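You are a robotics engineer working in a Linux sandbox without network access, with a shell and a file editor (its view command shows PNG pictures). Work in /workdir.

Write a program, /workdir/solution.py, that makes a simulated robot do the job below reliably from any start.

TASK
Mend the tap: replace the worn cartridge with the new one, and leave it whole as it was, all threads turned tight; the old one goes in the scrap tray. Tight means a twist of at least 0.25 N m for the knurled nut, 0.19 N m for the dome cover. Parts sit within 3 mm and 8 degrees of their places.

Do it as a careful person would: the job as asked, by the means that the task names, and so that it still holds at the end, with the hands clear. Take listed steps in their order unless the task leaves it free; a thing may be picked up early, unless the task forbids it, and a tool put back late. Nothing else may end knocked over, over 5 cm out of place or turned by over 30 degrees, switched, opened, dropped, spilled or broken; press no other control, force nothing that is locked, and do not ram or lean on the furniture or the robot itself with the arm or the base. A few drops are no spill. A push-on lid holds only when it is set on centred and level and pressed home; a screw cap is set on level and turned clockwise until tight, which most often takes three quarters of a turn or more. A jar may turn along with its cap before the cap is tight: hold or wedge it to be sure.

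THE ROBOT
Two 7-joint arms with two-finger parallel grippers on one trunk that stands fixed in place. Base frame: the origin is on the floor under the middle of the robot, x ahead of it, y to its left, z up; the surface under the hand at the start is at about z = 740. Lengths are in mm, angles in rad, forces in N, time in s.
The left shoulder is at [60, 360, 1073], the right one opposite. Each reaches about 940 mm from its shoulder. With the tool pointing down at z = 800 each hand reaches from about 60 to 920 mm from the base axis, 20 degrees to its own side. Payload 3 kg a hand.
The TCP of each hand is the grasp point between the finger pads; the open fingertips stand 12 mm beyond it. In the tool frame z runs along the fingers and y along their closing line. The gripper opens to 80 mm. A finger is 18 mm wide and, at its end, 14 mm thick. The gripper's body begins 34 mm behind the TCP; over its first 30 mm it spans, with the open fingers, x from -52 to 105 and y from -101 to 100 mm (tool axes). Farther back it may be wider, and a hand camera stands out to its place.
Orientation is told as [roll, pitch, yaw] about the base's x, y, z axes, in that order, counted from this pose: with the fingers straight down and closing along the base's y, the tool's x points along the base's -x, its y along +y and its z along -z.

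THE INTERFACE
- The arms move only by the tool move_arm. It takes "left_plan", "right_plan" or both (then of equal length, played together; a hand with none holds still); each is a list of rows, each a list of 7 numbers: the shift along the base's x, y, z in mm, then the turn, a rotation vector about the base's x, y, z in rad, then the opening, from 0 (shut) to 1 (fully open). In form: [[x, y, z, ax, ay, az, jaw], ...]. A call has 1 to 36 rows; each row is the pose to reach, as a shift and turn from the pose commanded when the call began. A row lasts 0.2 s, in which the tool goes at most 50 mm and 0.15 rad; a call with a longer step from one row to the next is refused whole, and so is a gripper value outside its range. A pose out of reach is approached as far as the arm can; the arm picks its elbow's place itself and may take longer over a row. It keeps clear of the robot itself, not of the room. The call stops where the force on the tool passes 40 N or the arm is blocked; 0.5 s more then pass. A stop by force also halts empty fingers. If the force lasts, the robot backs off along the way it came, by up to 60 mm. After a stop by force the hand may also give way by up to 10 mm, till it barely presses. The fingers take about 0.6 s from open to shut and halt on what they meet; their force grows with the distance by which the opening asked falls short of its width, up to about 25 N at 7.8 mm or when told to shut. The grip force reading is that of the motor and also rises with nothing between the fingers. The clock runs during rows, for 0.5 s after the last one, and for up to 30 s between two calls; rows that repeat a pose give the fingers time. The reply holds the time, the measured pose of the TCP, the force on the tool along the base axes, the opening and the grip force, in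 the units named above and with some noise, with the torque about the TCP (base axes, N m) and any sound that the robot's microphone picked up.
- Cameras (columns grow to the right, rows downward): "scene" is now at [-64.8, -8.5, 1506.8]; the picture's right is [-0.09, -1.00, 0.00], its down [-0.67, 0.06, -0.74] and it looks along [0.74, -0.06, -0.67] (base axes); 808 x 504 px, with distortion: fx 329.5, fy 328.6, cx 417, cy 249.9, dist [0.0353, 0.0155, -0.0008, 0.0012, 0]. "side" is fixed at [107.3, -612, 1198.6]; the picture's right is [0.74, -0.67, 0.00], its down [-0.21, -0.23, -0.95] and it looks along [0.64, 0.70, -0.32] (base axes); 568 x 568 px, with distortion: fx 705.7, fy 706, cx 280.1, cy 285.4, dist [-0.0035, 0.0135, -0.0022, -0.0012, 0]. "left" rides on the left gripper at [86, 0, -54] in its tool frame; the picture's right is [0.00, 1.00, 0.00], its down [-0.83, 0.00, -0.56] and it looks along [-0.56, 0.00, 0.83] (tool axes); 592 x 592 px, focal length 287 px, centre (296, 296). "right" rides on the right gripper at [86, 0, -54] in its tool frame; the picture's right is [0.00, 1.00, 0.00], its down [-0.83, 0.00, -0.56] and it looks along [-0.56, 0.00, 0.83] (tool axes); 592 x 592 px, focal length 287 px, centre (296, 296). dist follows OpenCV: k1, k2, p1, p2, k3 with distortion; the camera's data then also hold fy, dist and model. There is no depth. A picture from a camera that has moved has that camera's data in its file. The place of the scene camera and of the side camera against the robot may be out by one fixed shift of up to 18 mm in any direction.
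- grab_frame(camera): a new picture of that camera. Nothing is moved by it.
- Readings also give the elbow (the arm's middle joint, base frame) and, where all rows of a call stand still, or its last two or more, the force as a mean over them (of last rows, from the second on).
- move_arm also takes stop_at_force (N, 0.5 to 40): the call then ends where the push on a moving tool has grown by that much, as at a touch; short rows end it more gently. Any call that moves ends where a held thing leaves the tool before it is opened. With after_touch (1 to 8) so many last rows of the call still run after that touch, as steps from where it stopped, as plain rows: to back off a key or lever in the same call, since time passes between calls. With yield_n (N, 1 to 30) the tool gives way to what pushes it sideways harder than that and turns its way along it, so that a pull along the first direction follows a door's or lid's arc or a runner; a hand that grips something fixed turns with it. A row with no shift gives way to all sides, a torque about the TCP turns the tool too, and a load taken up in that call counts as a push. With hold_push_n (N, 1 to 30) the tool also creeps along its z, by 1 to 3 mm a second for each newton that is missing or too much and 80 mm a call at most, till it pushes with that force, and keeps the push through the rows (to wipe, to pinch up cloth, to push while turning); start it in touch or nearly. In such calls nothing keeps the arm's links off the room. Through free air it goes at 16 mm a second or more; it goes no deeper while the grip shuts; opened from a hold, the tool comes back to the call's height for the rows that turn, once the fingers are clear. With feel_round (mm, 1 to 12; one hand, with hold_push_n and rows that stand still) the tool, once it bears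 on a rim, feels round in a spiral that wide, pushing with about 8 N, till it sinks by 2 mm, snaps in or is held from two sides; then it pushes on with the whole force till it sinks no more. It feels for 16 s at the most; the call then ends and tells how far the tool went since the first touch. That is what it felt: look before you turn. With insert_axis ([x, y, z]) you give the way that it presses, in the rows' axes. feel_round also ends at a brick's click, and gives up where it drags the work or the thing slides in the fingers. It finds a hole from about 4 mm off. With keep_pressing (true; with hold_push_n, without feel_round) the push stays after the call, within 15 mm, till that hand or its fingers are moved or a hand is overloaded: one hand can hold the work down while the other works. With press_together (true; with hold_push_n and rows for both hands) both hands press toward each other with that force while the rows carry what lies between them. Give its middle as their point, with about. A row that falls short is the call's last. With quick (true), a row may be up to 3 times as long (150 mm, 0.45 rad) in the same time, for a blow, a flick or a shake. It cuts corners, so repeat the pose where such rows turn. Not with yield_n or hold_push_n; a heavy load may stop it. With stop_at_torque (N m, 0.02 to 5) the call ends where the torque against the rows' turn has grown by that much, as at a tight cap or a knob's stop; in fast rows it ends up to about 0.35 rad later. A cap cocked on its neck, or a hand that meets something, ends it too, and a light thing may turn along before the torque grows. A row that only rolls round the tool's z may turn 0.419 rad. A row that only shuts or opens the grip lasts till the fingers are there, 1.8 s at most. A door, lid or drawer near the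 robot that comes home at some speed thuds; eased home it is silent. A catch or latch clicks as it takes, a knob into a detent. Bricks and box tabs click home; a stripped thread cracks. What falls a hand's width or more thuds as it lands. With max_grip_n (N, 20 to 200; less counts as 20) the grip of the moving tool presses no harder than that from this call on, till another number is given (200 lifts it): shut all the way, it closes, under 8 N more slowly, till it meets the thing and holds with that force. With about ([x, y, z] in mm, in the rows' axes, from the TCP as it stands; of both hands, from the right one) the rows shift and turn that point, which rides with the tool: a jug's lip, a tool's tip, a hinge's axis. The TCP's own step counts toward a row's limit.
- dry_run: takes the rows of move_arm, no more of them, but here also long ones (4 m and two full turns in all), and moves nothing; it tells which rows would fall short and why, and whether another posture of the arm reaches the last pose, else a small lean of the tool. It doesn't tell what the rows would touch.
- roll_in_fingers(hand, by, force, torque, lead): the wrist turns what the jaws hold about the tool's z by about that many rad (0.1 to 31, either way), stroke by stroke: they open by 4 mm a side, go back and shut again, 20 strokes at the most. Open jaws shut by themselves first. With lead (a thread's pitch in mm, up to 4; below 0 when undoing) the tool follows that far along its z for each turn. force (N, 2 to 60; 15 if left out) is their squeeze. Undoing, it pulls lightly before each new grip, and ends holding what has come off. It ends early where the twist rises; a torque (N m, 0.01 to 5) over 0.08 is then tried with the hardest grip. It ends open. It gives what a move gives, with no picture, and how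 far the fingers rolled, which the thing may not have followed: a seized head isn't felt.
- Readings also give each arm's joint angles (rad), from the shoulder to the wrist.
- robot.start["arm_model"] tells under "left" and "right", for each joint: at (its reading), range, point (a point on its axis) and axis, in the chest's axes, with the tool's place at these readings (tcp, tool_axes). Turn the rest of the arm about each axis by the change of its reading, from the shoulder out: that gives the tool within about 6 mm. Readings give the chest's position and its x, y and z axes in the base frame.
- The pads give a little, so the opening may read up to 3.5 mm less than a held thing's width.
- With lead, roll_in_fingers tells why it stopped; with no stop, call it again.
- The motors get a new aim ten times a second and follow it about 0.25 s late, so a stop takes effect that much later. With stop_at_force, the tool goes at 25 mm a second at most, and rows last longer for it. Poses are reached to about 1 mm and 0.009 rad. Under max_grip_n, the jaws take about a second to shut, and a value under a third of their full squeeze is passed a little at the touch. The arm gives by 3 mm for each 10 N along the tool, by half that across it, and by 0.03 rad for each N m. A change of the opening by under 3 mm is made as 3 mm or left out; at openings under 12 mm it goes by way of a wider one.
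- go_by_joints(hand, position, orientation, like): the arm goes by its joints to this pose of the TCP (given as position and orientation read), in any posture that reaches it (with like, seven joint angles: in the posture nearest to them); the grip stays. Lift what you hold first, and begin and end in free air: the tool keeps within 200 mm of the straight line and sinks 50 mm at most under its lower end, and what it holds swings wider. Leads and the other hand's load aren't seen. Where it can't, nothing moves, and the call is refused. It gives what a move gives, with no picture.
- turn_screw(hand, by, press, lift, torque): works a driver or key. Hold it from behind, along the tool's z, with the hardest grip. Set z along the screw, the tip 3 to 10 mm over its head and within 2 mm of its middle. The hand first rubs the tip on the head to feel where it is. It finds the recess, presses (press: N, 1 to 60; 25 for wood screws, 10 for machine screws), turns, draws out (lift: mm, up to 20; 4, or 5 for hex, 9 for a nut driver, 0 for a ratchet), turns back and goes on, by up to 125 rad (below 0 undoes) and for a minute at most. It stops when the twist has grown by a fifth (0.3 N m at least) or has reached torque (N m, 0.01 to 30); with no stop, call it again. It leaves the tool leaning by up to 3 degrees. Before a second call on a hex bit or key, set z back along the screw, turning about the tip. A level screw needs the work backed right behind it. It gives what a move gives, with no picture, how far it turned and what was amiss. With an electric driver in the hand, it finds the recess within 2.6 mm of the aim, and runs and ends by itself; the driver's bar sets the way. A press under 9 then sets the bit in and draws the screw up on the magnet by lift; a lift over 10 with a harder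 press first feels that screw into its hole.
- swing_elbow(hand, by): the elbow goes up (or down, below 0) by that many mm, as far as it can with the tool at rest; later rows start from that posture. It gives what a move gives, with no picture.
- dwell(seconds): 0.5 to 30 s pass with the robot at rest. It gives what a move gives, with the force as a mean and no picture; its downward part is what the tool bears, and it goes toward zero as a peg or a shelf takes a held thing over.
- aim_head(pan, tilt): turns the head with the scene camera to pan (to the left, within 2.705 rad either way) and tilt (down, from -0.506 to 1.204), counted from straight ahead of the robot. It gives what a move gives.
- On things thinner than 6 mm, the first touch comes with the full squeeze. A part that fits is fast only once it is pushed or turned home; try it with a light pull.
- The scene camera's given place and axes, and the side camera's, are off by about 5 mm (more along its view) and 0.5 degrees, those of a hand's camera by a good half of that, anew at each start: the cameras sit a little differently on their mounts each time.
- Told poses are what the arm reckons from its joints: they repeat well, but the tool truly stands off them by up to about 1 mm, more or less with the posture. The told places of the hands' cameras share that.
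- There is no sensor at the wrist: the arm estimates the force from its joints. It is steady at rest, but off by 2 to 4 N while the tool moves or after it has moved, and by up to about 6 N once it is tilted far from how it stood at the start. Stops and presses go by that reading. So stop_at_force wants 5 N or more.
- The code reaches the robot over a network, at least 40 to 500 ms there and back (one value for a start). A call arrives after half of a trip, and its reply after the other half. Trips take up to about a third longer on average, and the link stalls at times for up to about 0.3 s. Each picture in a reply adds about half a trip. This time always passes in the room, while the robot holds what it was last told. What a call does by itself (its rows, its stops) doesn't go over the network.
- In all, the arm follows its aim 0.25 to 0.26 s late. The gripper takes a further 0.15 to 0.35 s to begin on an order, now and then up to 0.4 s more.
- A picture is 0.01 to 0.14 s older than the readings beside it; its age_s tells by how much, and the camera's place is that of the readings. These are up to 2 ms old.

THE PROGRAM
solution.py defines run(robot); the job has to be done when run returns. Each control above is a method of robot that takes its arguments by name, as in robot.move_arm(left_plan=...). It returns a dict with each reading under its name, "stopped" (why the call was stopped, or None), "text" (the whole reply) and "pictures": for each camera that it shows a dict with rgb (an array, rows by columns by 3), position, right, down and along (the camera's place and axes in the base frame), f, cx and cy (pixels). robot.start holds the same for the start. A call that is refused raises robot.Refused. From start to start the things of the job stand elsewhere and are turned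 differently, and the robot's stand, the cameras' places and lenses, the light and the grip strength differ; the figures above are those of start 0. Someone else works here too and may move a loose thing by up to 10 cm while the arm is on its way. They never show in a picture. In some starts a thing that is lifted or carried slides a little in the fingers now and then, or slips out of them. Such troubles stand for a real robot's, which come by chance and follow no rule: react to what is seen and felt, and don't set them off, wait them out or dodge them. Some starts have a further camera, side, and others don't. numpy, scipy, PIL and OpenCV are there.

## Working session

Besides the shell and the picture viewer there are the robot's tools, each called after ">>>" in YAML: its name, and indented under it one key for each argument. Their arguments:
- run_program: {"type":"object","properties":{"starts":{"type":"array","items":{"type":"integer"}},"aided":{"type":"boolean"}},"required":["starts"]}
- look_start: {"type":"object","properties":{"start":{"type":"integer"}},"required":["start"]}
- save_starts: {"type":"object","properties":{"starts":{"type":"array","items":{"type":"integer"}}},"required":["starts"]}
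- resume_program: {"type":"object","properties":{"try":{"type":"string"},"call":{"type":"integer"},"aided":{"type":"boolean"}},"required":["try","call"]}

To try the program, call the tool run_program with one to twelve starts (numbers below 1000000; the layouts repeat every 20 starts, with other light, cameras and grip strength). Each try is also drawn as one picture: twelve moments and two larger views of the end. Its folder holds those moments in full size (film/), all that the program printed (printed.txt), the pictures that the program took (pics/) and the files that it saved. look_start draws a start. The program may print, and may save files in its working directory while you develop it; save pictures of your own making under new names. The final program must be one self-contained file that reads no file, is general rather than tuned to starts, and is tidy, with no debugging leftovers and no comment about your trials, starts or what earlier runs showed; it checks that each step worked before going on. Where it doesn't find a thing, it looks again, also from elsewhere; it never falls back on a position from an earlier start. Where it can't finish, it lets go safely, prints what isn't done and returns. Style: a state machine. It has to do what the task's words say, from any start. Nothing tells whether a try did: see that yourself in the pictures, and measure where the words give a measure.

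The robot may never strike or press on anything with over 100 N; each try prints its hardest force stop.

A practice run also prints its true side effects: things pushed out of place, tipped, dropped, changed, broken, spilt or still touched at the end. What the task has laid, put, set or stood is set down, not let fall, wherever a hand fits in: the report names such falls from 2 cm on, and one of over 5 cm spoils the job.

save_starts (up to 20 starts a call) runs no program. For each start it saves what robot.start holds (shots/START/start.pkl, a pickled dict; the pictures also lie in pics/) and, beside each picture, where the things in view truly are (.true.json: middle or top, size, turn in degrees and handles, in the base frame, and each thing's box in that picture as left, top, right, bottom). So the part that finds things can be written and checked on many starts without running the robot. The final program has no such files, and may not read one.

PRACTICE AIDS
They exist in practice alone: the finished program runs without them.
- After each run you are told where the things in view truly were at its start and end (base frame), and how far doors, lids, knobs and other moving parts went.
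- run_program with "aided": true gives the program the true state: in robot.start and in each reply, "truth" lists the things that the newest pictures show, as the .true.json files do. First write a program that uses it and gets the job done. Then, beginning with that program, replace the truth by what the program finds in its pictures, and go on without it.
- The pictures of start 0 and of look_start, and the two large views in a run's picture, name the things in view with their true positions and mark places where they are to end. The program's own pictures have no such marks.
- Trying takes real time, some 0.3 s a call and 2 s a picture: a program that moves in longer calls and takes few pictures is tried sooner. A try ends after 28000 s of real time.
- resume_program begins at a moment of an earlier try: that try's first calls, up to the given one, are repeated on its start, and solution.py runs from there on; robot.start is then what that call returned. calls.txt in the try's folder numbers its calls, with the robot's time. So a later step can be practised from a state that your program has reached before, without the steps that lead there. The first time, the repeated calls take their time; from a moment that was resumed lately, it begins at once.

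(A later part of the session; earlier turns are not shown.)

```bash
cd /workdir && ls && ls dev runs && cat dev/a1.py
```

```text
dev
pics
runs
shots
solution.py
start0
tab.py
v
dev:
a1.py
base.py
e1.py
e10.py
e11.py
e12.py
e2.py
e3.py
e4.py
e5.py
e6.py
e7.py
e8.py
e9.py
mont.py

runs:
002_start0
003_start0
004_start0
005_start0
006_start0
007_start0
008_start0
009_start0
010_start0
011_start0
012_start0
013_start0
014_start1
014_start2
014_start3
014_start4
014_start5
014_start6
import numpy as np, cv2, pickle
from scipy.spatial.transform import Rotation as Rot
def rmat(rpy): return Rot.from_euler('xyz', rpy).as_matrix()
def Rz(a): return rmat([0,0,a])
class Lost(Exception): pass
class Arm:
    def __init__(s, robot, hand):
        s.r, s.h = robot, hand; s.last = robot.start; s.sync(); s.jaw=1.0; s.quiet=True
    def get(s,k): return np.array(s.last[s.h+'_'+k])
    def show(s, tag):
        r=s.last;h=s.h
        extra=[l[:70] for l in r['text'].split('\n') if not l.startswith(('left','right','time_s','chest','head pan','stops so'))]
        print(tag, 't',r['time_s'], r[h+'_position'], 'e',np.round(s.get('position')-s.p,1), r[h+'_orientation'], 'F', r[h+'_force'], 'Mz', r[h+'_moment'][2], 'op', r[h+'_opening'], r[h+'_grasp_force'], extra or '')
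    def sync(s):
        s.p = s.get('position').astype(float); s.R = rmat(s.get('orientation'))
    def go(s, p=None, yaw=None, jaw=None, step=35, rstep=0.14, hold=0, tag=None, **kw):
        p = s.p if p is None else np.array(p, float)
        R = s.R if yaw is None else Rz(yaw)
        if jaw is not None: s.jaw = jaw
        d = p - s.p; w = Rot.from_matrix(R @ s.R.T).as_rotvec()
        if yaw is not None:
            y0=s.yaw(); dy=yaw-y0
            if abs(dy)>2.5:
                s.go(s.p+d/2,y0+dy/2,step=step); return s.go(p,yaw,step=step,hold=hold,tag=tag,**kw)
        n = max(1, int(np.ceil(max(np.linalg.norm(d)/step, np.linalg.norm(w)/rstep))))
        rows = [[*(d*k/n), *(w*k/n), s.jaw] for k in range(1, n+1)]
        rows += [rows[-1]]*hold
        r = s.r.move_arm(**{s.h+'_plan': [[float(v) for v in row] for row in rows]}, **kw)
        s.last = r; s.p, s.R = p, R
        if tag or r['stopped'] or 'heard' in r['text']: s.show(tag or 'go')
        if r['stopped']: s.sync()
        return r
    def yaw(s):
        y=np.arctan2(s.R[1,0],s.R[0,0])
        if s.h=='left' and y>2.2: y-=2*np.pi
        if s.h=='right' and y<-1.9: y+=2*np.pi
        return y
    def call(s, name, **kw):
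        r = getattr(s.r, name)(**kw); s.last = r; s.sync(); s.show(name); return r
    def can(s,p,yaw=None):
        w=np.zeros(3) if yaw is None else np.array([0,0,yaw-s.yaw()])
        return 'every row is in reach' in s.r.dry_run(**{s.h+'_plan':[[*map(float,np.array(p)-s.p),*map(float,w),s.jaw]]})['text']
N=[0]; W={}
NAMES={'lever':'mixer lever','dome':'dome cover','nut':'knurled nut','worn':'worn cartridge','new':'new cartridge','tray':'scrap tray','tap':'old mixer tap'}
def note(tr):
    for t in tr:
        for k,n in NAMES.items():
            if t['name']==n:
                if k in W and k in('new','tray','tap') and np.linalg.norm(np.array(t['centre'])-W[k]['centre'])>4 and k!=HELD[0]: print('   MOVED',k,W[k]['centre'],W[k]['yaw'],'->',t['centre'],t['yaw'])
                W[k]=t
HELD=[None]
def look(A,name,part=None):
    r=A.r.grab_frame(camera=A.h); p=r['pictures'][A.h]; N[0]+=1
    pickle.dump({'pic':{k:v for k,v in p.items() if k!='rgb'},'truth':r['truth'],'pos':A.get('position'),'ori':A.get('orientation'),'open':A.get('opening'),'hand':A.h},open('%02d_%s.pkl'%(N[0],name),'wb'))
    cv2.imwrite('%02d_%s.png'%(N[0],name),p['rgb'][:,:,::-1])
    note(r['truth'])
    if part:
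        t=W.get(part)
        print('   look',name,part,'seen' if any(x['name']==NAMES[part] for x in r['truth']) else 'UNSEEN',t['centre'],t['yaw'],t['tilt'],'rel',np.round(rmat(A.get('orientation')).T@(axis(part)-A.get('position')),1),'op',A.get('opening'),'t',A.last['time_s'])
def axis(k):
    t=W[k]; c=np.array(t['centre'],float); a=np.radians(t['yaw']-90); d=np.array([np.cos(a),np.sin(a),0])
    return c-d*{'lever':39.3,'new':1.5,'worn':1.5,'tap':64}.get(k,0)
def tapxy(): 
    return axis('tap')[:2]
def tapyaw(): return np.radians(W['tap']['yaw']+90)
WID={'lever':44,'dome':55,'nut':49,'worn':24.5,'new':24.5}
GRIP={'lever':15.2,'dome':13.5,'nut':13,'worn':52,'new':52}
SEAT={'lever':886,'dome':859,'nut':862.5,'worn':830,'new':830}
def check(A,k):
    if A.get('opening')<WID[k]-5:
        print('LOST',k,A.last['time_s']); look(A,'lost',k); A.r.dwell(seconds=2); 
        r=A.r.grab_frame(camera='scene'); print([(t['name'],t['centre'],t['yaw'],t['tilt']) for t in r['truth'] if t['name']==NAMES[k]])
        raise Lost
def setdown(A,k,xy,floor=752):
    A.go([*xy,A.p[2]],0); check(A,k); look(A,k+'_carried',k)
    A.go([*xy,floor+GRIP[k]+14]); check(A,k); look(A,k+'_low',k)
    A.go([*xy,floor+GRIP[k]-4],step=1.2,stop_at_force=6,tag='down'); check(A,k)
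    A.go(jaw=(WID[k]+16)/80,hold=1); HELD[0]=None; A.go([*xy,880]); look(A,k+'_parked',k)
def pick(A,k,yaw=0):
    c=axis(k); off=Rz(yaw)@[40,0,0]
    A.go([A.p[0],A.p[1],max(950,A.p[2])]); A.go([*(c+off)[:2],950],yaw,jaw=(WID[k]+24)/80); look(A,k+'_far',k)
    for i in range(3):
        c=axis(k); A.go([*(c+off)[:2],860]); look(A,k+'_near',k)
        if np.linalg.norm(axis(k)-c)<4: break
        A.go([A.p[0],A.p[1],950]);A.go([*(axis(k)+off)[:2],950])
    c=axis(k); A.go([*c[:2],860]); A.go([*c[:2],752+GRIP[k]+10],step=25); A.go([*c[:2],752+GRIP[k]+0.3],step=5); look(A,k+'_around',k)
    A.go(jaw=0,hold=1,tag='grip'); HELD[0]=k; check(A,k); A.go([*c[:2],752+GRIP[k]+30],step=15); look(A,k+'_lifted',k); check(A,k)
    A.go([*c[:2],912+GRIP[k]]); check(A,k)
def fit(A,k,yaw=None):
    xy=tapxy(); yaw=A.yaw() if yaw is None else yaw
    A.go([*(xy+(Rz(yaw)@[70,0,0])[:2]),912+GRIP[k]],yaw); check(A,k); look(A,k+'_taplook',k)
    top=(868 if k=='new' else 902)+GRIP[k]
    xy=tapxy(); A.go([*xy,912+GRIP[k]]); A.go([*xy,top+6],step=10); check(A,k); look(A,k+'_over',k)
    rel=axis(k)[:2]-A.get('position')[:2]
    tgt=tapxy()-np.where(abs(rel)>1,rel,0)
    A.go([*tgt,top+3],step=1,tag='near')
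    end=SEAT[k]+GRIP[k]
    A.go([*A.p[:2],end-2],step=1.5,stop_at_force=8,tag='fit')
    if A.get('position')[2]>end+3:
        A.call('move_arm',**{A.h+'_plan':[[0,0,0,0,0,0,0]]*4},hold_push_n=8,feel_round=3)
        A.go([*A.p[:2],end-2],step=1.5,stop_at_force=8,tag='fit2')
    look(A,k+'_fitted',k); HELD[0]=None
def over(A,name,z=950):
    xy=tapxy(); A.go([A.p[0],A.p[1],max(z,A.p[2])]); A.go([xy[0]+70,xy[1],z],0,jaw=1); look(A,name); xy=tapxy(); A.go([*xy,z])
def twist(A):
    A.go(jaw=0,hold=1); A.go(yaw=A.yaw()-0.12,rstep=0.03,hold=1); m=A.get('moment')[2]; A.go(jaw=0.85,hold=1); print('twist',m-A.get('moment')[2])
def job(robot):
    L,R=Arm(robot,'left'),Arm(robot,'right'); note(robot.start['truth'])
    note(robot.grab_frame(camera='scene')['truth'])
    R.go([420,-430,1100]); xy=tapxy()
    L.go([xy[0]+20,xy[1],1060],0); look(L,'tap_high')
    for yaw in (1.2,-1.9,0):
        L.go([*(xy+(Rz(yaw)@[50,0,0])[:2]),980],yaw); look(L,'tap_cal')
    xy=tapxy(); L.go([*xy,960],jaw=0.8); L.go([*xy,900],step=20); L.go(jaw=0,hold=1,tag='grip'); HELD[0]='lever'
    for z in range(903,921,3):
        L.go([*xy,z],step=1.5,tag='pull')
        if 'pop' in L.last['text']: break
    L.go([*xy,930],step=5); look(L,'lever_off','lever'); print(W['tap']); check(L,'lever')
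    setdown(L,'lever',xy+[-10,270])
    for k,z,spot in (('dome',869.5,[-10,170]),('nut',870.8,[-110,175])):
        over(L,k+'_on'); xy=tapxy(); L.go([*xy,z],jaw=(WID[k]+14)/80,step=25)
        for i in range(4):
            L.call('roll_in_fingers',hand='left',by=-25,force=30,lead=-1.5)
            if L.get('grasp_force')>5: break
        else: raise Lost
        L.jaw=0; HELD[0]=k; look(L,k+'_loose',k); L.go([*L.p[:2],912+GRIP[k]],step=10,tag='lift'); look(L,k+'_off',k); check(L,k)
        setdown(L,k,xy+spot)
    over(L,'worn_on'); xy=tapxy(); L.go([*xy,882],jaw=0.55,step=25); L.go(jaw=0,hold=1,tag='grip'); HELD[0]='worn'; L.go([*xy,940],step=8,tag='lift'); look(L,'worn_off','worn'); check(L,'worn')
    t=axis('tray')[:2]; d=np.array([60,360])-t; t=t+d/np.linalg.norm(d)*20
    if L.can([*t,808]) and L.can([*t,940]):
        L.go([*t,940]); look(L,'tray','tray'); t=axis('tray')[:2]+d/np.linalg.norm(d)*20; setdown(L,'worn',t,756)
    else:
        print('relay'); spot=xy+[-185,-70]; setdown(L,'worn',spot); L.go([*spot,960]); L.go([xy[0]-100,xy[1]+250,1000])
        pick(R,'worn'); R.go([*axis('tray')[:2],940]); look(R,'tray','tray'); setdown(R,'worn',axis('tray')[:2],756); R.go([*R.p[:2],1000]); R.go([420,-430,1100])
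    a=np.radians(W['new']['yaw']+90); a=(a+2.3)%(2*np.pi)-2.3
    py=np.clip(a*0.4,-0.9,0.6) if a<2.6 else -1.2
    pick(L,'new',py); a=np.radians(W['new']['yaw']+90); iy=(py-a+tapyaw()+4.3)%(2*np.pi)-4.3; print('pick yaw',py,'insert yaw',iy)
    fit(L,'new',iy); L.go(jaw=0.55,hold=1); over(L,'new_on')
    for k,tq in (('nut',0.35),('dome',0.3)):
        pick(L,k); fit(L,k,0)
        for i in range(4):
            r=L.call('roll_in_fingers',hand='left',by=25,force=30,lead=1.5,torque=tq)
            if r['stopped']: break
        L.jaw=0.85; twist(L); look(L,k+'_tight',k); over(L,k+'_done')
    a=np.radians(W['lever']['yaw']+90); pick(L,'lever',a); fit(L,'lever',tapyaw()+L.yaw()-np.radians(W['lever']['yaw']+90))
    L.go(jaw=0.8,hold=1); L.go([*L.p[:2],945]); L.go(jaw=0,hold=1); L.go([*tapxy(),927],step=6)
    for i in range(14):
        L.go(L.p-[0,0,2],step=1,hold=1)
        if 'heard' in L.last['text'] or L.last['stopped']: break
    L.go([*tapxy(),960]); over(L,'end'); look(L,'end','lever'); L.go([500,300,1050])
def run(robot):
    try: job(robot)
    except Lost: pass
```

```bash
cd /workdir && cat tab.py && python tab.py && cat dev/mont.py && ls runs/014_start1 | head -150 && cat shots/0/pics/*scene*.true.json | head -c 3000
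```

```text
import json,glob,pickle
for s in range(20):
    th={}
    for f in glob.glob(f'shots/{s}/pics/*.true.json'):
        for t in json.load(open(f))['things']: th[t['name']]=t
    d=pickle.load(open(f'shots/{s}/start.pkl','rb'))
    print('---',s,list(d['pictures']),d['left_position'],d['right_position'],d['left_orientation'],d['right_orientation'],d['chest position'],d['head pan, tilt'])
    for n,t in sorted(th.items()):
        if n=='scrap': continue
        print('   ',n,t.get('centre'),t.get('size'),t.get('yaw'),t.get('foot_top_z'))
--- 0 ['scene', 'right', 'left', 'side'] [544.8, 248.9, 1161.4] [648.9, -214.9, 1112.0] [0.0, 0.0, 0.0] [0.0, 0.0, 0.0] [-0.1, 0.1, 1073.0] [-0.086, 0.735]
    dome cover [690.0, 95.0, 869.0] [55.0, 55.0, 25.0] -90.0 [856.0, 881.0]
    grey work shorts [899.0, -179.0, 773.0] None None None
    mixer lever [651.0, 95.0, 902.0] [44.0, 123.0, 34.0] -90.0 [885.0, 919.0]
    new cartridge [652.0, -59.0, 788.0] [35.0, 38.0, 72.0] 171.0 [752.0, 824.0]
    old mixer tap [626.0, 95.0, 810.0] [200.0, 238.0, 116.0] -90.0 [752.0, 868.0]
    scrap tray [670.0, -235.0, 766.0] [130.0, 110.0, 28.0] -90.0 [752.0, 780.0]
    tap kit board [620.0, 95.0, 746.0] [880.0, 320.0, 12.0] -90.0 [740.0, 752.0]
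--- 1 ['scene', 'right', 'left', 'side'] [587.6, 257.3, 1153.6] [611.6, -265.6, 1099.7] [0.0, 0.0, 0.0] [0.0, -0.002, 0.0] [0.1, -0.2, 1073.1] [-0.195, 0.74]
    dome cover [690.0, 45.0, 869.0] [55.0, 55.0, 25.0] -90.0 [856.0, 881.0]
    grey work shorts [899.0, -229.0, 773.0] None None None
    mixer lever [651.0, 45.0, 902.0] [44.0, 123.0, 34.0] -90.0 [885.0, 919.0]
    new cartridge [721.0, -97.0, 788.0] [35.0, 38.0, 72.0] -50.0 [752.0, 824.0]
    old mixer tap [626.0, 45.0, 810.0] [200.0, 238.0, 116.0] -90.0 [752.0, 868.0]
    scrap tray [670.0, -285.0, 766.0] [130.0, 110.0, 28.0] -90.0 [752.0, 780.0]
--- 2 ['scene', 'right', 'left', 'side'] [434.4, 293.5, 1144.4] [631.6, -192.1, 1098.9] [0.0, 0.002, 0.0] [0.0, 0.0, 0.0] [0.1, 0.1, 1073.0] [-0.115, 0.819]
    dome cover [640.0, 145.0, 869.0] [55.0, 55.0, 25.0] -90.0 [856.0, 881.0]
    folded work shorts [602.0, -486.0, 764.0] [317.0, 278.0, 16.0] -89.0 [756.0, 772.0]
    grey work shorts [849.0, -129.0, 773.0] None None None
    mixer lever [601.0, 145.0, 902.0] [44.0, 123.0, 34.0] -90.0 [885.0, 919.0]
    new cartridge [510.0, -59.0, 788.0] [35.0, 38.0, 72.0] 30.0 [752.0, 824.0]
    old mixer tap [576.0, 145.0, 810.0] [200.0, 238.0, 116.0] -90.0 [752.0, 868.0]
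    scrap tray [620.0, -185.0, 766.0] [130.0, 110.0, 28.0] -90.0 [752.0, 780.0]
    tap kit board [570.0, 145.0, 746.0] [880.0, 320.0, 12.0] -90.0 [740.0, 752.0]
--- 3 ['scene', 'right', 'left', 'side'] [556.9, 219.9, 1132.2] [610.6, -257.4, 1114.5] [0.0, 0.0, 0.0] [0.0, 0.0, 0.0] [-0.0, -0.2, 1073.0] [-0.087, 0.817]
    dome cover [640.0, 95.0, 869.0] [55.0, 55.0, 25.0] -90.0 [856.0, 881.0]
    folded work shorts [602.0, -536.0, 764.0] [317.0, 278.0, 16.0] -89.0 [756.0, 772.0]
    grey work shorts [849.0, -179.0, 773.0] None None None
    mixer lever [601.0, 95.0, 902.0] [44.0, 123.0, 34.0] -90.0 [885.0, 919.0]
    new cartridge [652.0, -70.0, 788.0] [35.0, 38.0, 72.0] 70.0 [752.0, 824.0]
    old mixer tap [576.0, 95.0, 810.0] [200.0, 238.0, 116.0] -90.0 [752.0, 868.0]
    scrap tray [523.0, -198.0, 766.0] [130.0, 110.0, 28.0] 173.0 [752.0, 780.0]
    tap kit board [570.0, 95.0, 746.0] [880.0, 320.0, 12.0] -90.0 [740.0, 752.0]
    tap leaflet [848.0, 248.0, 873.0] [420.0, 193.0, 265.0] -89.0 [740.0, 1005.0]
--- 4 ['scene', 'right', 'left', 'side'] [483.6, 261.2, 1076.1] [501.2, -218.8, 1146.0] [-0.002, 0.0, 0.0] [0.0, 0.0, 0.0] [0.1, -0.1, 1072.9] [-0.052, 0.803]
    dome cover [590.0, 95.0, 869.0] [55.0, 55.0, 25.0] -90.0 [856.0, 881.0]
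    mixer lever [551.0, 95.0, 902.0] [44.0, 123.0, 34.0] -90.0 [885.0, 919.0]
    new cartridge [604.0, -46.0, 788.0] [35.0, 38.0, 72.0] 177.0 [752.0, 824.0]
    old mixer tap [526.0, 95.0, 810.0] [200.0, 238.0, 116.0] -90.0 [752.0, 868.0]
    scrap tray [570.0, -235.0, 766.0] [130.0, 110.0, 28.0] -90.0 [752.0, 780.0]
    tap kit board [520.0, 95.0, 746.0] [880.0, 320.0, 12.0] -90.0 [740.0, 752.0]
    tap leaflet [800.0, 214.0, 873.0] [420.0, 193.0, 265.0] -90.0 [740.0, 1005.0]
--- 5 ['scene', 'right', 'left', 'side'] [510.8, 253.9, 1062.5] [539.2, -207.8, 1145.3] [0.0, 0.0, 0.0] [0.0, 0.0, 0.0] [-0.1, -0.0, 1072.8] [-0.044, 0.775]
    dome cover [690.0, 95.0, 869.0] [55.0, 55.0, 25.0] -90.0 [856.0, 881.0]
    mixer lever [651.0, 95.0, 902.0] [44.0, 123.0, 34.0] -90.0 [885.0, 919.0]
    new cartridge [565.0, -155.0, 788.0] [35.0, 38.0, 72.0] 151.0 [752.0, 824.0]
    old mixer tap [626.0, 95.0, 810.0] [200.0, 238.0, 116.0] -90.0 [752.0, 868.0]
    scrap tray [670.0, -235.0, 766.0] [130.0, 110.0, 28.0] -90.0 [752.0, 780.0]
    tap kit board [620.0, 95.0, 746.0] [880.0, 320.0, 12.0] -90.0 [740.0, 752.0]
--- 6 ['scene', 'right', 'left', 'side'] [461.8, 374.4, 1125.2] [409.2, -32.7, 1102.0] [0.0, -0.002, -0.002] [0.0, 0.0, 0.0] [0.2, 0.0, 1073.0] [0.103, 0.845]
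    dome cover [590.0, 245.0, 869.0] [55.0, 55.0, 25.0] -90.0 [856.0, 881.0]
    mixer lever [551.0, 245.0, 902.0] [44.0, 123.0, 34.0] -90.0 [885.0, 919.0]
    new cartridge [434.0, 36.0, 788.0] [35.0, 38.0, 72.0] -102.0 [752.0, 824.0]
    old mixer tap [526.0, 245.0, 810.0] [200.0, 238.0, 116.0] -90.0 [752.0, 868.0]
    scrap tray [570.0, 43.0, 766.0] [130.0, 110.0, 28.0] -46.0 [752.0, 780.0]
    tap kit board [520.0, 245.0, 746.0] [880.0, 320.0, 12.0] -90.0 [740.0, 752.0]
--- 7 ['scene', 'right', 'left', 'side'] [548.8, 400.4, 1087.0] [570.8, -114.4, 1158.3] [0.0, 0.0, 0.0] [0.0, 0.0, 0.0] [0.1, 0.0, 1073.0] [0.016, 0.803]
    dome cover [640.0, 195.0, 869.0] [55.0, 55.0, 25.0] -90.0 [856.0, 881.0]
    mixer lever [601.0, 195.0, 902.0] [44.0, 123.0, 34.0] -90.0 [885.0, 919.0]
    new cartridge [504.0, 5.0, 788.0] [35.0, 38.0, 72.0] 45.0 [752.0, 824.0]
    old mixer tap [576.0, 195.0, 810.0] [200.0, 238.0, 116.0] -90.0 [752.0, 868.0]
    scrap tray [620.0, -135.0, 766.0] [130.0, 110.0, 28.0] -90.0 [752.0, 780.0]
    tap kit board [570.0, 195.0, 746.0] [880.0, 320.0, 12.0] -90.0 [740.0, 752.0]
    tap leaflet [881.0, 287.0, 873.0] [420.0, 193.0, 265.0] -93.0 [740.0, 1005.0]
--- 8 ['scene', 'right', 'left', 'side'] [609.6, 326.6, 1160.0] [553.3, -140.2, 1105.7] [0.0, 0.0, 0.004] [0.0, 0.0, 0.0] [-0.0, -0.3, 1073.0] [-0.054, 0.798]
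    dome cover [590.0, 145.0, 869.0] [55.0, 55.0, 25.0] -90.0 [856.0, 881.0]
    grey work shorts [799.0, -129.0, 773.0] None None None
    mixer lever [551.0, 145.0, 902.0] [44.0, 123.0, 34.0] -90.0 [885.0, 919.0]
    new cartridge [572.0, -47.0, 788.0] [35.0, 38.0, 72.0] 48.0 [752.0, 824.0]
    old mixer tap [526.0, 145.0, 810.0] [200.0, 238.0, 116.0] -90.0 [752.0, 868.0]
    scrap tray [570.0, -185.0, 766.0] [130.0, 110.0, 28.0] -90.0 [752.0, 780.0]
    tap leaflet [844.0, 243.0, 873.0] [420.0, 193.0, 265.0] -90.0 [740.0, 1005.0]
--- 9 ['scene', 'right', 'left', 'side'] [469.4, 270.7, 1088.6] [621.9, -241.7, 1108.6] [0.0, 0.002, 0.0] [0.0, 0.0, 0.0] [0.1, 0.1, 1073.0] [-0.059, 0.733]
    dome cover [690.0, 95.0, 869.0] [55.0, 55.0, 25.0] -90.0 [856.0, 881.0]
    folded work shorts [652.0, -536.0, 764.0] [317.0, 278.0, 16.0] -89.0 [756.0, 772.0]
    grey work shorts [899.0, -179.0, 773.0] None None None
    mixer lever [651.0, 95.0, 902.0] [44.0, 123.0, 34.0] -90.0 [885.0, 919.0]
    new cartridge [688.0, -99.0, 788.0] [35.0, 38.0, 72.0] -125.0 [752.0, 824.0]
    old mixer tap [626.0, 95.0, 810.0] [200.0, 238.0, 116.0] -90.0 [752.0, 868.0]
    scrap tray [670.0, -235.0, 766.0] [130.0, 110.0, 28.0] -90.0 [752.0, 780.0]
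    tap kit board [620.0, 95.0, 746.0] [880.0, 320.0, 12.0] -90.0 [740.0, 752.0]
--- 10 ['scene', 'right', 'left', 'side'] [420.5, 373.2, 1106.0] [406.6, -56.8, 1084.5] [-0.002, 0.0, 0.002] [0.0, 0.0, 0.0] [-0.1, -0.0, 1073.1] [0.108, 0.785]
    dome cover [640.0, 245.0, 869.0] [55.0, 55.0, 25.0] -90.0 [856.0, 881.0]
    mixer lever [601.0, 245.0, 902.0] [44.0, 123.0, 34.0] -90.0 [885.0, 919.0]
    new cartridge [528.0, 85.0, 788.0] [35.0, 38.0, 72.0] -132.0 [752.0, 824.0]
    old mixer tap [576.0, 245.0, 810.0] [200.0, 238.0, 116.0] -90.0 [752.0, 868.0]
    scrap tray [620.0, -85.0, 766.0] [130.0, 110.0, 28.0] -90.0 [752.0, 780.0]
    tap kit board [570.0, 245.0, 746.0] [880.0, 320.0, 12.0] -90.0 [740.0, 752.0]
--- 11 ['scene', 'right', 'left', 'side'] [579.4, 350.6, 1147.8] [405.8, -65.0, 1113.0] [0.002, 0.002, 0.0] [0.002, 0.0, 0.0] [-0.0, -0.2, 1072.9] [-0.007, 0.846]
    dome cover [590.0, 195.0, 869.0] [55.0, 55.0, 25.0] -90.0 [856.0, 881.0]
    mixer lever [551.0, 195.0, 902.0] [44.0, 123.0, 34.0] -90.0 [885.0, 919.0]
    new cartridge [610.0, 30.0, 788.0] [35.0, 38.0, 72.0] -74.0 [752.0, 824.0]
    old mixer tap [526.0, 195.0, 810.0] [200.0, 238.0, 116.0] -90.0 [752.0, 868.0]
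    scrap tray [495.0, -70.0, 766.0] [130.0, 110.0, 28.0] 76.0 [752.0, 780.0]
    tap kit board [520.0, 195.0, 746.0] [880.0, 320.0, 12.0] -90.0 [740.0, 752.0]
    tap leaflet [852.0, 273.0, 873.0] [420.0, 193.0, 265.0] -88.0 [740.0, 1005.0]
--- 12 ['scene', 'right', 'left', 'side'] [459.0, 315.9, 1116.2] [575.5, -114.6, 1071.6] [0.0, 0.0, -0.002] [0.002, -0.002, 0.0] [-0.1, -0.3, 1073.0] [0.161, 0.799]
    dome cover [640.0, 195.0, 869.0] [55.0, 55.0, 25.0] -90.0 [856.0, 881.0]
    folded work shorts [602.0, -436.0, 764.0] [317.0, 278.0, 16.0] -89.0 [756.0, 772.0]
    grey work shorts [849.0, -79.0, 773.0] None None None
    mixer lever [601.0, 195.0, 902.0] [44.0, 123.0, 34.0] -90.0 [885.0, 919.0]
    new cartridge [483.0, 34.0, 788.0] [35.0, 38.0, 72.0] 92.0 [752.0, 824.0]
    old mixer tap [576.0, 195.0, 810.0] [200.0, 238.0, 116.0] -90.0 [752.0, 868.0]
    scrap tray [582.0, 0.0, 766.0] [130.0, 110.0, 28.0] 90.0 [752.0, 780.0]
    tap kit board [570.0, 195.0, 746.0] [880.0, 320.0, 12.0] -90.0 [740.0, 752.0]
--- 13 ['scene', 'right', 'left', 'side'] [586.6, 271.3, 1125.9] [643.9, -247.6, 1129.5] [0.0, -0.002, -0.002] [0.0, 0.0, -0.004] [-0.1, -0.1, 1072.9] [-0.082, 0.824]
    dome cover [640.0, 45.0, 869.0] [55.0, 55.0, 25.0] -90.0 [856.0, 881.0]
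    grey work shorts [849.0, -229.0, 773.0] None None None
    mixer lever [601.0, 45.0, 902.0] [44.0, 123.0, 34.0] -90.0 [885.0, 919.0]
    new cartridge [465.0, -184.0, 788.0] [35.0, 38.0, 72.0] -12.0 [752.0, 824.0]
    old mixer tap [576.0, 45.0, 810.0] [200.0, 238.0, 116.0] -90.0 [752.0, 868.0]
    scrap tray [579.0, -144.0, 766.0] [130.0, 110.0, 28.0] 83.0 [752.0, 780.0]
    tap kit board [570.0, 45.0, 746.0] [880.0, 320.0, 12.0] -90.0 [740.0, 752.0]
    tap leaflet [885.0, 154.0, 873.0] [420.0, 193.0, 265.0] -88.0 [740.0, 1005.0]
--- 14 ['scene', 'right', 'left', 'side'] [440.0, 307.1, 1092.6] [611.7, -119.7, 1099.2] [0.0, 0.0, 0.0] [0.0, 0.0, 0.0] [-0.0, -0.2, 1073.2] [0.182, 0.777]
    dome cover [690.0, 245.0, 869.0] [55.0, 55.0, 25.0] -90.0 [856.0, 881.0]
    folded work shorts [634.0, -400.0, 748.0] [317.0, 278.0, 16.0] -91.0 [737.0, 758.0]
    grey work shorts [899.0, -29.0, 773.0] None None None
    mixer lever [651.0, 245.0, 902.0] [44.0, 123.0, 34.0] -90.0 [885.0, 919.0]
    new cartridge [549.0, 69.0, 788.0] [35.0, 38.0, 72.0] -43.0 [752.0, 824.0]
    old mixer tap [626.0, 245.0, 810.0] [200.0, 238.0, 116.0] -90.0 [752.0, 868.0]
    scrap tray [670.0, -85.0, 766.0] [130.0, 110.0, 28.0] -90.0 [752.0, 780.0]
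    tap kit board [620.0, 245.0, 746.0] [880.0, 320.0, 12.0] -90.0 [740.0, 752.0]
    worn cartridge [689.0, 245.0, 866.0] [35.0, 38.0, 72.0] -90.0 [830.0, 902.0]
--- 15 ['scene', 'right', 'left', 'side'] [618.7, 166.8, 1138.7] [474.6, -268.4, 1122.8] [-0.002, -0.002, 0.0] [0.002, 0.0, 0.0] [0.1, 0.0, 1072.9] [-0.077, 0.815]
    dome cover [640.0, 45.0, 869.0] [55.0, 55.0, 25.0] -90.0 [856.0, 881.0]
    mixer lever [601.0, 45.0, 902.0] [44.0, 123.0, 34.0] -90.0 [885.0, 919.0]
    new cartridge [502.0, -138.0, 788.0] [35.0, 38.0, 72.0] 141.0 [752.0, 824.0]
    old mixer tap [576.0, 45.0, 810.0] [200.0, 238.0, 116.0] -90.0 [752.0, 868.0]
    scrap tray [620.0, -285.0, 766.0] [130.0, 110.0, 28.0] -90.0 [752.0, 780.0]
    tap kit board [570.0, 45.0, 746.0] [880.0, 320.0, 12.0] -90.0 [740.0, 752.0]
    tap leaflet [895.0, 132.0, 873.0] [420.0, 193.0, 265.0] -81.0 [740.0, 1005.0]
--- 16 ['scene', 'right', 'left', 'side'] [482.1, 270.3, 1167.0] [648.5, -156.8, 1085.3] [0.0, 0.0, -0.002] [0.0, 0.002, -0.004] [-0.1, -0.0, 1073.1] [-0.145, 0.897]
    dome cover [540.0, 95.0, 869.0] [55.0, 55.0, 25.0] -90.0 [856.0, 881.0]
    grey work shorts [749.0, -179.0, 773.0] None None None
    mixer lever [501.0, 95.0, 902.0] [44.0, 123.0, 34.0] -90.0 [885.0, 919.0]
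    new cartridge [419.0, -59.0, 788.0] [35.0, 38.0, 72.0] 125.0 [752.0, 824.0]
    old mixer tap [476.0, 95.0, 810.0] [200.0, 238.0, 116.0] -90.0 [752.0, 868.0]
    scrap tray [440.0, -185.0, 766.0] [130.0, 110.0, 28.0] -87.0 [752.0, 780.0]
    tap leaflet [799.0, 171.0, 873.0] [420.0, 193.0, 265.0] -75.0 [740.0, 1005.0]
--- 17 ['scene', 'right', 'left', 'side'] [456.5, 357.8, 1088.3] [617.7, -44.9, 1074.8] [0.0, 0.0, 0.0] [0.0, 0.0, 0.0] [-0.0, -0.1, 1072.9] [0.168, 0.782]
    dome cover [690.0, 245.0, 869.0] [55.0, 55.0, 25.0] -90.0 [856.0, 881.0]
    grey work shorts [899.0, -29.0, 773.0] None None None
    mixer lever [651.0, 245.0, 902.0] [44.0, 123.0, 34.0] -90.0 [885.0, 919.0]
    new cartridge [520.0, 21.0, 788.0] [35.0, 38.0, 72.0] -136.0 [752.0, 824.0]
    old mixer tap [626.0, 245.0, 810.0] [200.0, 238.0, 116.0] -90.0 [752.0, 868.0]
    scrap tray [658.0, 29.0, 766.0] [130.0, 110.0, 28.0] 79.0 [752.0, 780.0]
    tap kit board [620.0, 245.0, 746.0] [880.0, 320.0, 12.0] -90.0 [740.0, 752.0]
--- 18 ['scene', 'right', 'left', 'side'] [583.8, 346.4, 1070.3] [531.6, -177.0, 1150.1] [0.0, 0.0, 0.0] [0.0, 0.0, -0.002] [0.1, -0.1, 1072.9] [0.002, 0.74]
    dome cover [690.0, 195.0, 869.0] [55.0, 55.0, 25.0] -90.0 [856.0, 881.0]
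    mixer lever [651.0, 195.0, 902.0] [44.0, 123.0, 34.0] -90.0 [885.0, 919.0]
    new cartridge [688.0, -10.0, 788.0] [35.0, 38.0, 72.0] 157.0 [752.0, 824.0]
    old mixer tap [626.0, 195.0, 810.0] [200.0, 238.0, 116.0] -90.0 [752.0, 868.0]
    scrap tray [670.0, -135.0, 766.0] [130.0, 110.0, 28.0] -90.0 [752.0, 780.0]
    tap kit board [620.0, 195.0, 746.0] [880.0, 320.0, 12.0] -90.0 [740.0, 752.0]
    tap leaflet [897.0, 311.0, 873.0] [420.0, 193.0, 265.0] -90.0 [740.0, 1005.0]
    worn cartridge [689.0, 195.0, 866.0] [35.0, 38.0, 72.0] -90.0 [830.0, 902.0]
--- 19 ['scene', 'right', 'left', 'side'] [524.4, 259.7, 1132.9] [551.1, -160.2, 1144.7] [0.0, 0.0, 0.0] [0.002, -0.003, 0.0] [0.1, -0.2, 1072.9] [-0.072, 0.773]
    dome cover [690.0, 95.0, 869.0] [55.0, 55.0, 25.0] -90.0 [856.0, 881.0]
    mixer lever [651.0, 95.0, 902.0] [44.0, 123.0, 34.0] -90.0 [885.0, 919.0]
    new cartridge [552.0, -157.0, 788.0] [35.0, 38.0, 72.0] 135.0 [752.0, 824.0]
    old mixer tap [626.0, 95.0, 810.0] [200.0, 238.0, 116.0] -90.0 [752.0, 868.0]
    scrap tray [687.0, -138.0, 766.0] [130.0, 110.0, 28.0] -161.0 [752.0, 780.0]
    tap kit board [620.0, 95.0, 746.0] [880.0, 320.0, 12.0] -90.0 [740.0, 752.0]
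import sys,cv2,numpy as np
# usage: mont.py out cols scale [crop x0,y0,x1,y1] files
out=sys.argv[1]; cols=int(sys.argv[2]); sc=float(sys.argv[3]); fs=sys.argv[4:]
crop=None
if ',' in fs[0]: crop=[int(v) for v in fs[0].split(',')]; fs=fs[1:]
ims=[]
for f in fs:
    i=cv2.imread(f)
    if crop: i=i[crop[1]:crop[3],crop[0]:crop[2]]
    i=cv2.resize(i,None,fx=sc,fy=sc,interpolation=cv2.INTER_CUBIC if sc>1 else cv2.INTER_AREA)
    cv2.putText(i,'/'.join(f.split('/')[-2:])[-34:],(4,14),0,0.45,(0,255,255),1)
    ims.append(i)
h=max(i.shape[0] for i in ims); w=max(i.shape[1] for i in ims)
ims=[cv2.copyMakeBorder(i,0,h-i.shape[0],0,w-i.shape[1],0) for i in ims]
while len(ims)%cols: ims.append(np.zeros((h,w,3),np.uint8))
cv2.imwrite(out,np.vstack([np.hstack(ims[r:r+cols]) for r in range(0,len(ims),cols)]))
01_tap_high.pkl
01_tap_high.png
02_tap_cal.pkl
02_tap_cal.png
03_tap_cal.pkl
03_tap_cal.png
04_tap_cal.pkl
04_tap_cal.png
05_lever_off.pkl
05_lever_off.png
06_lever_carried.pkl
06_lever_carried.png
07_lever_low.pkl
07_lever_low.png
08_lever_parked.pkl
08_lever_parked.png
09_dome_on.pkl
09_dome_on.png
10_dome_loose.pkl
10_dome_loose.png
11_dome_off.pkl
11_dome_off.png
12_dome_carried.pkl
12_dome_carried.png
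13_dome_low.pkl
13_dome_low.png
14_dome_parked.pkl
14_dome_parked.png
15_nut_on.pkl
15_nut_on.png
16_nut_loose.pkl
16_nut_loose.png
17_nut_off.pkl
17_nut_off.png
18_nut_carried.pkl
18_nut_carried.png
19_nut_low.pkl
19_nut_low.png
20_nut_parked.pkl
20_nut_parked.png
21_worn_on.pkl
21_worn_on.png
22_worn_off.pkl
22_worn_off.png
23_worn_carried.pkl
23_worn_carried.png
24_worn_low.pkl
24_worn_low.png
25_worn_parked.pkl
25_worn_parked.png
26_worn_far.pkl
26_worn_far.png
27_worn_near.pkl
27_worn_near.png
28_worn_around.pkl
28_worn_around.png
29_worn_lifted.pkl
29_worn_lifted.png
30_tray.pkl
30_tray.png
31_worn_carried.pkl
31_worn_carried.png
32_worn_low.pkl
32_worn_low.png
33_worn_parked.pkl
33_worn_parked.png
34_new_far.pkl
34_new_far.png
35_new_near.pkl
35_new_near.png
36_new_around.pkl
36_new_around.png
37_lost.pkl
37_lost.png
calls.txt
film
film.png
pics
printed.txt
solution.py
{"time_s": 0.0, "things": [{"name": "new cartridge", "centre": [652.0, -59.0, 788.0], "size": [35.0, 38.0, 72.0], "yaw": 171.0, "tilt": 0, "foot_top_z": [752.0, 824.0], "box": [407, 257, 419, 278]}, {"name": "dome cover", "centre": [690.0, 95.0, 869.0], "size": [55.0, 55.0, 25.0], "yaw": -90.0, "tilt": 0, "foot_top_z": [856.0, 881.0], "box": [350, 236, 369, 251]}, {"name": "mixer lever", "centre": [651.0, 95.0, 902.0], "size": [44.0, 123.0, 34.0], "yaw": -90.0, "tilt": 0, "foot_top_z": [885.0, 919.0], "box": [351, 227, 367, 253]}, {"name": "scrap", "top": [670.0, -235.0, 756.0], "size": [124.0, 104.0], "yaw": -90.0}, {"name": "scrap tray", "centre": [670.0, -235.0, 766.0], "size": [130.0, 110.0, 28.0], "yaw": -90.0, "tilt": 0, "foot_top_z": [752.0, 780.0], "box": [445, 248, 492, 280]}, {"name": "grey work shorts", "centre": [899.0, -179.0, 773.0], "corners": [[980.0, -303.0, 743.0], [954.0, -74.0, 741.0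], [806.0, -105.0, 774.0], [861.0, -328.0, 742.0]], "top_z": 855.0, "own_corners": [[853.0, -169.0, 741.0], [862.0, -298.0, 741.0], [966.0, -298.0, 746.0], [992.0, -149.0, 742.0]], "lies_open": 0.18, "neck": [919.0, -255.0, 741.0], "box": [409, 201, 481, 244]}, {"name": "old mixer tap", "centre": [626.0, 95.0, 810.0], "size": [200.0, 238.0, 116.0], "yaw": -90.0, "tilt": 0, "foot_top_z": [752.0, 868.0], "box": [327, 245, 396, 301]}, {"name": "tap kit board", "centre": [620.0, 95.0, 746.0], "size": [880.0, 320.0, 12.0], "yaw": -90.0, "tilt": 0, "foot_top_z": [740.0, 752.0], "box": [186, 243, 522, 347]}]}
```

```bash
cd /workdir && ls runs/014_start2/*.png | sed 's#.*/##' | tr '\n' ' '; python dev/mont.py v/m1.png 4 0.75 runs/014_start2/0[1-9]*.png runs/014_start2/1[0-2]*.png
```

```text
01_tap_high.png 02_tap_cal.png 03_tap_cal.png 04_tap_cal.png 05_lever_off.png 06_lever_carried.png 07_lever_low.png 08_lever_parked.png 09_dome_on.png 10_dome_loose.png 11_dome_off.png 12_dome_carried.png 13_dome_low.png 14_dome_parked.png 15_nut_on.png 16_nut_loose.png 17_nut_off.png 18_nut_carried.png 19_nut_low.png 20_nut_parked.png 21_worn_on.png 22_worn_off.png 23_tray.png 24_worn_carried.png 25_worn_low.png 26_worn_parked.png 27_new_far.png 28_new_near.png 29_new_around.png 30_new_lifted.png 31_new_taplook.png 32_new_over.png 33_new_fitted.png 34_new_on.png 35_nut_far.png 36_nut_near.png 37_nut_around.png 38_nut_lifted.png 39_nut_taplook.png 40_nut_over.png 41_nut_fitted.png 42_nut_tight.png 43_nut_done.png 44_dome_far.png 45_dome_near.png 46_dome_around.png 47_dome_lifted.png 48_dome_taplook.png 49_dome_over.png 50_dome_fitted.png 51_dome_tight.png 52_dome_done.png 53_lever_far.png 54_lever_near.png 55_lever_around.png 56_lever_lifted.png 57_lever_taplook.png 58_lever_over.png 59_lever_fitted.png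 60_end.png 61_end.png film.png 
```

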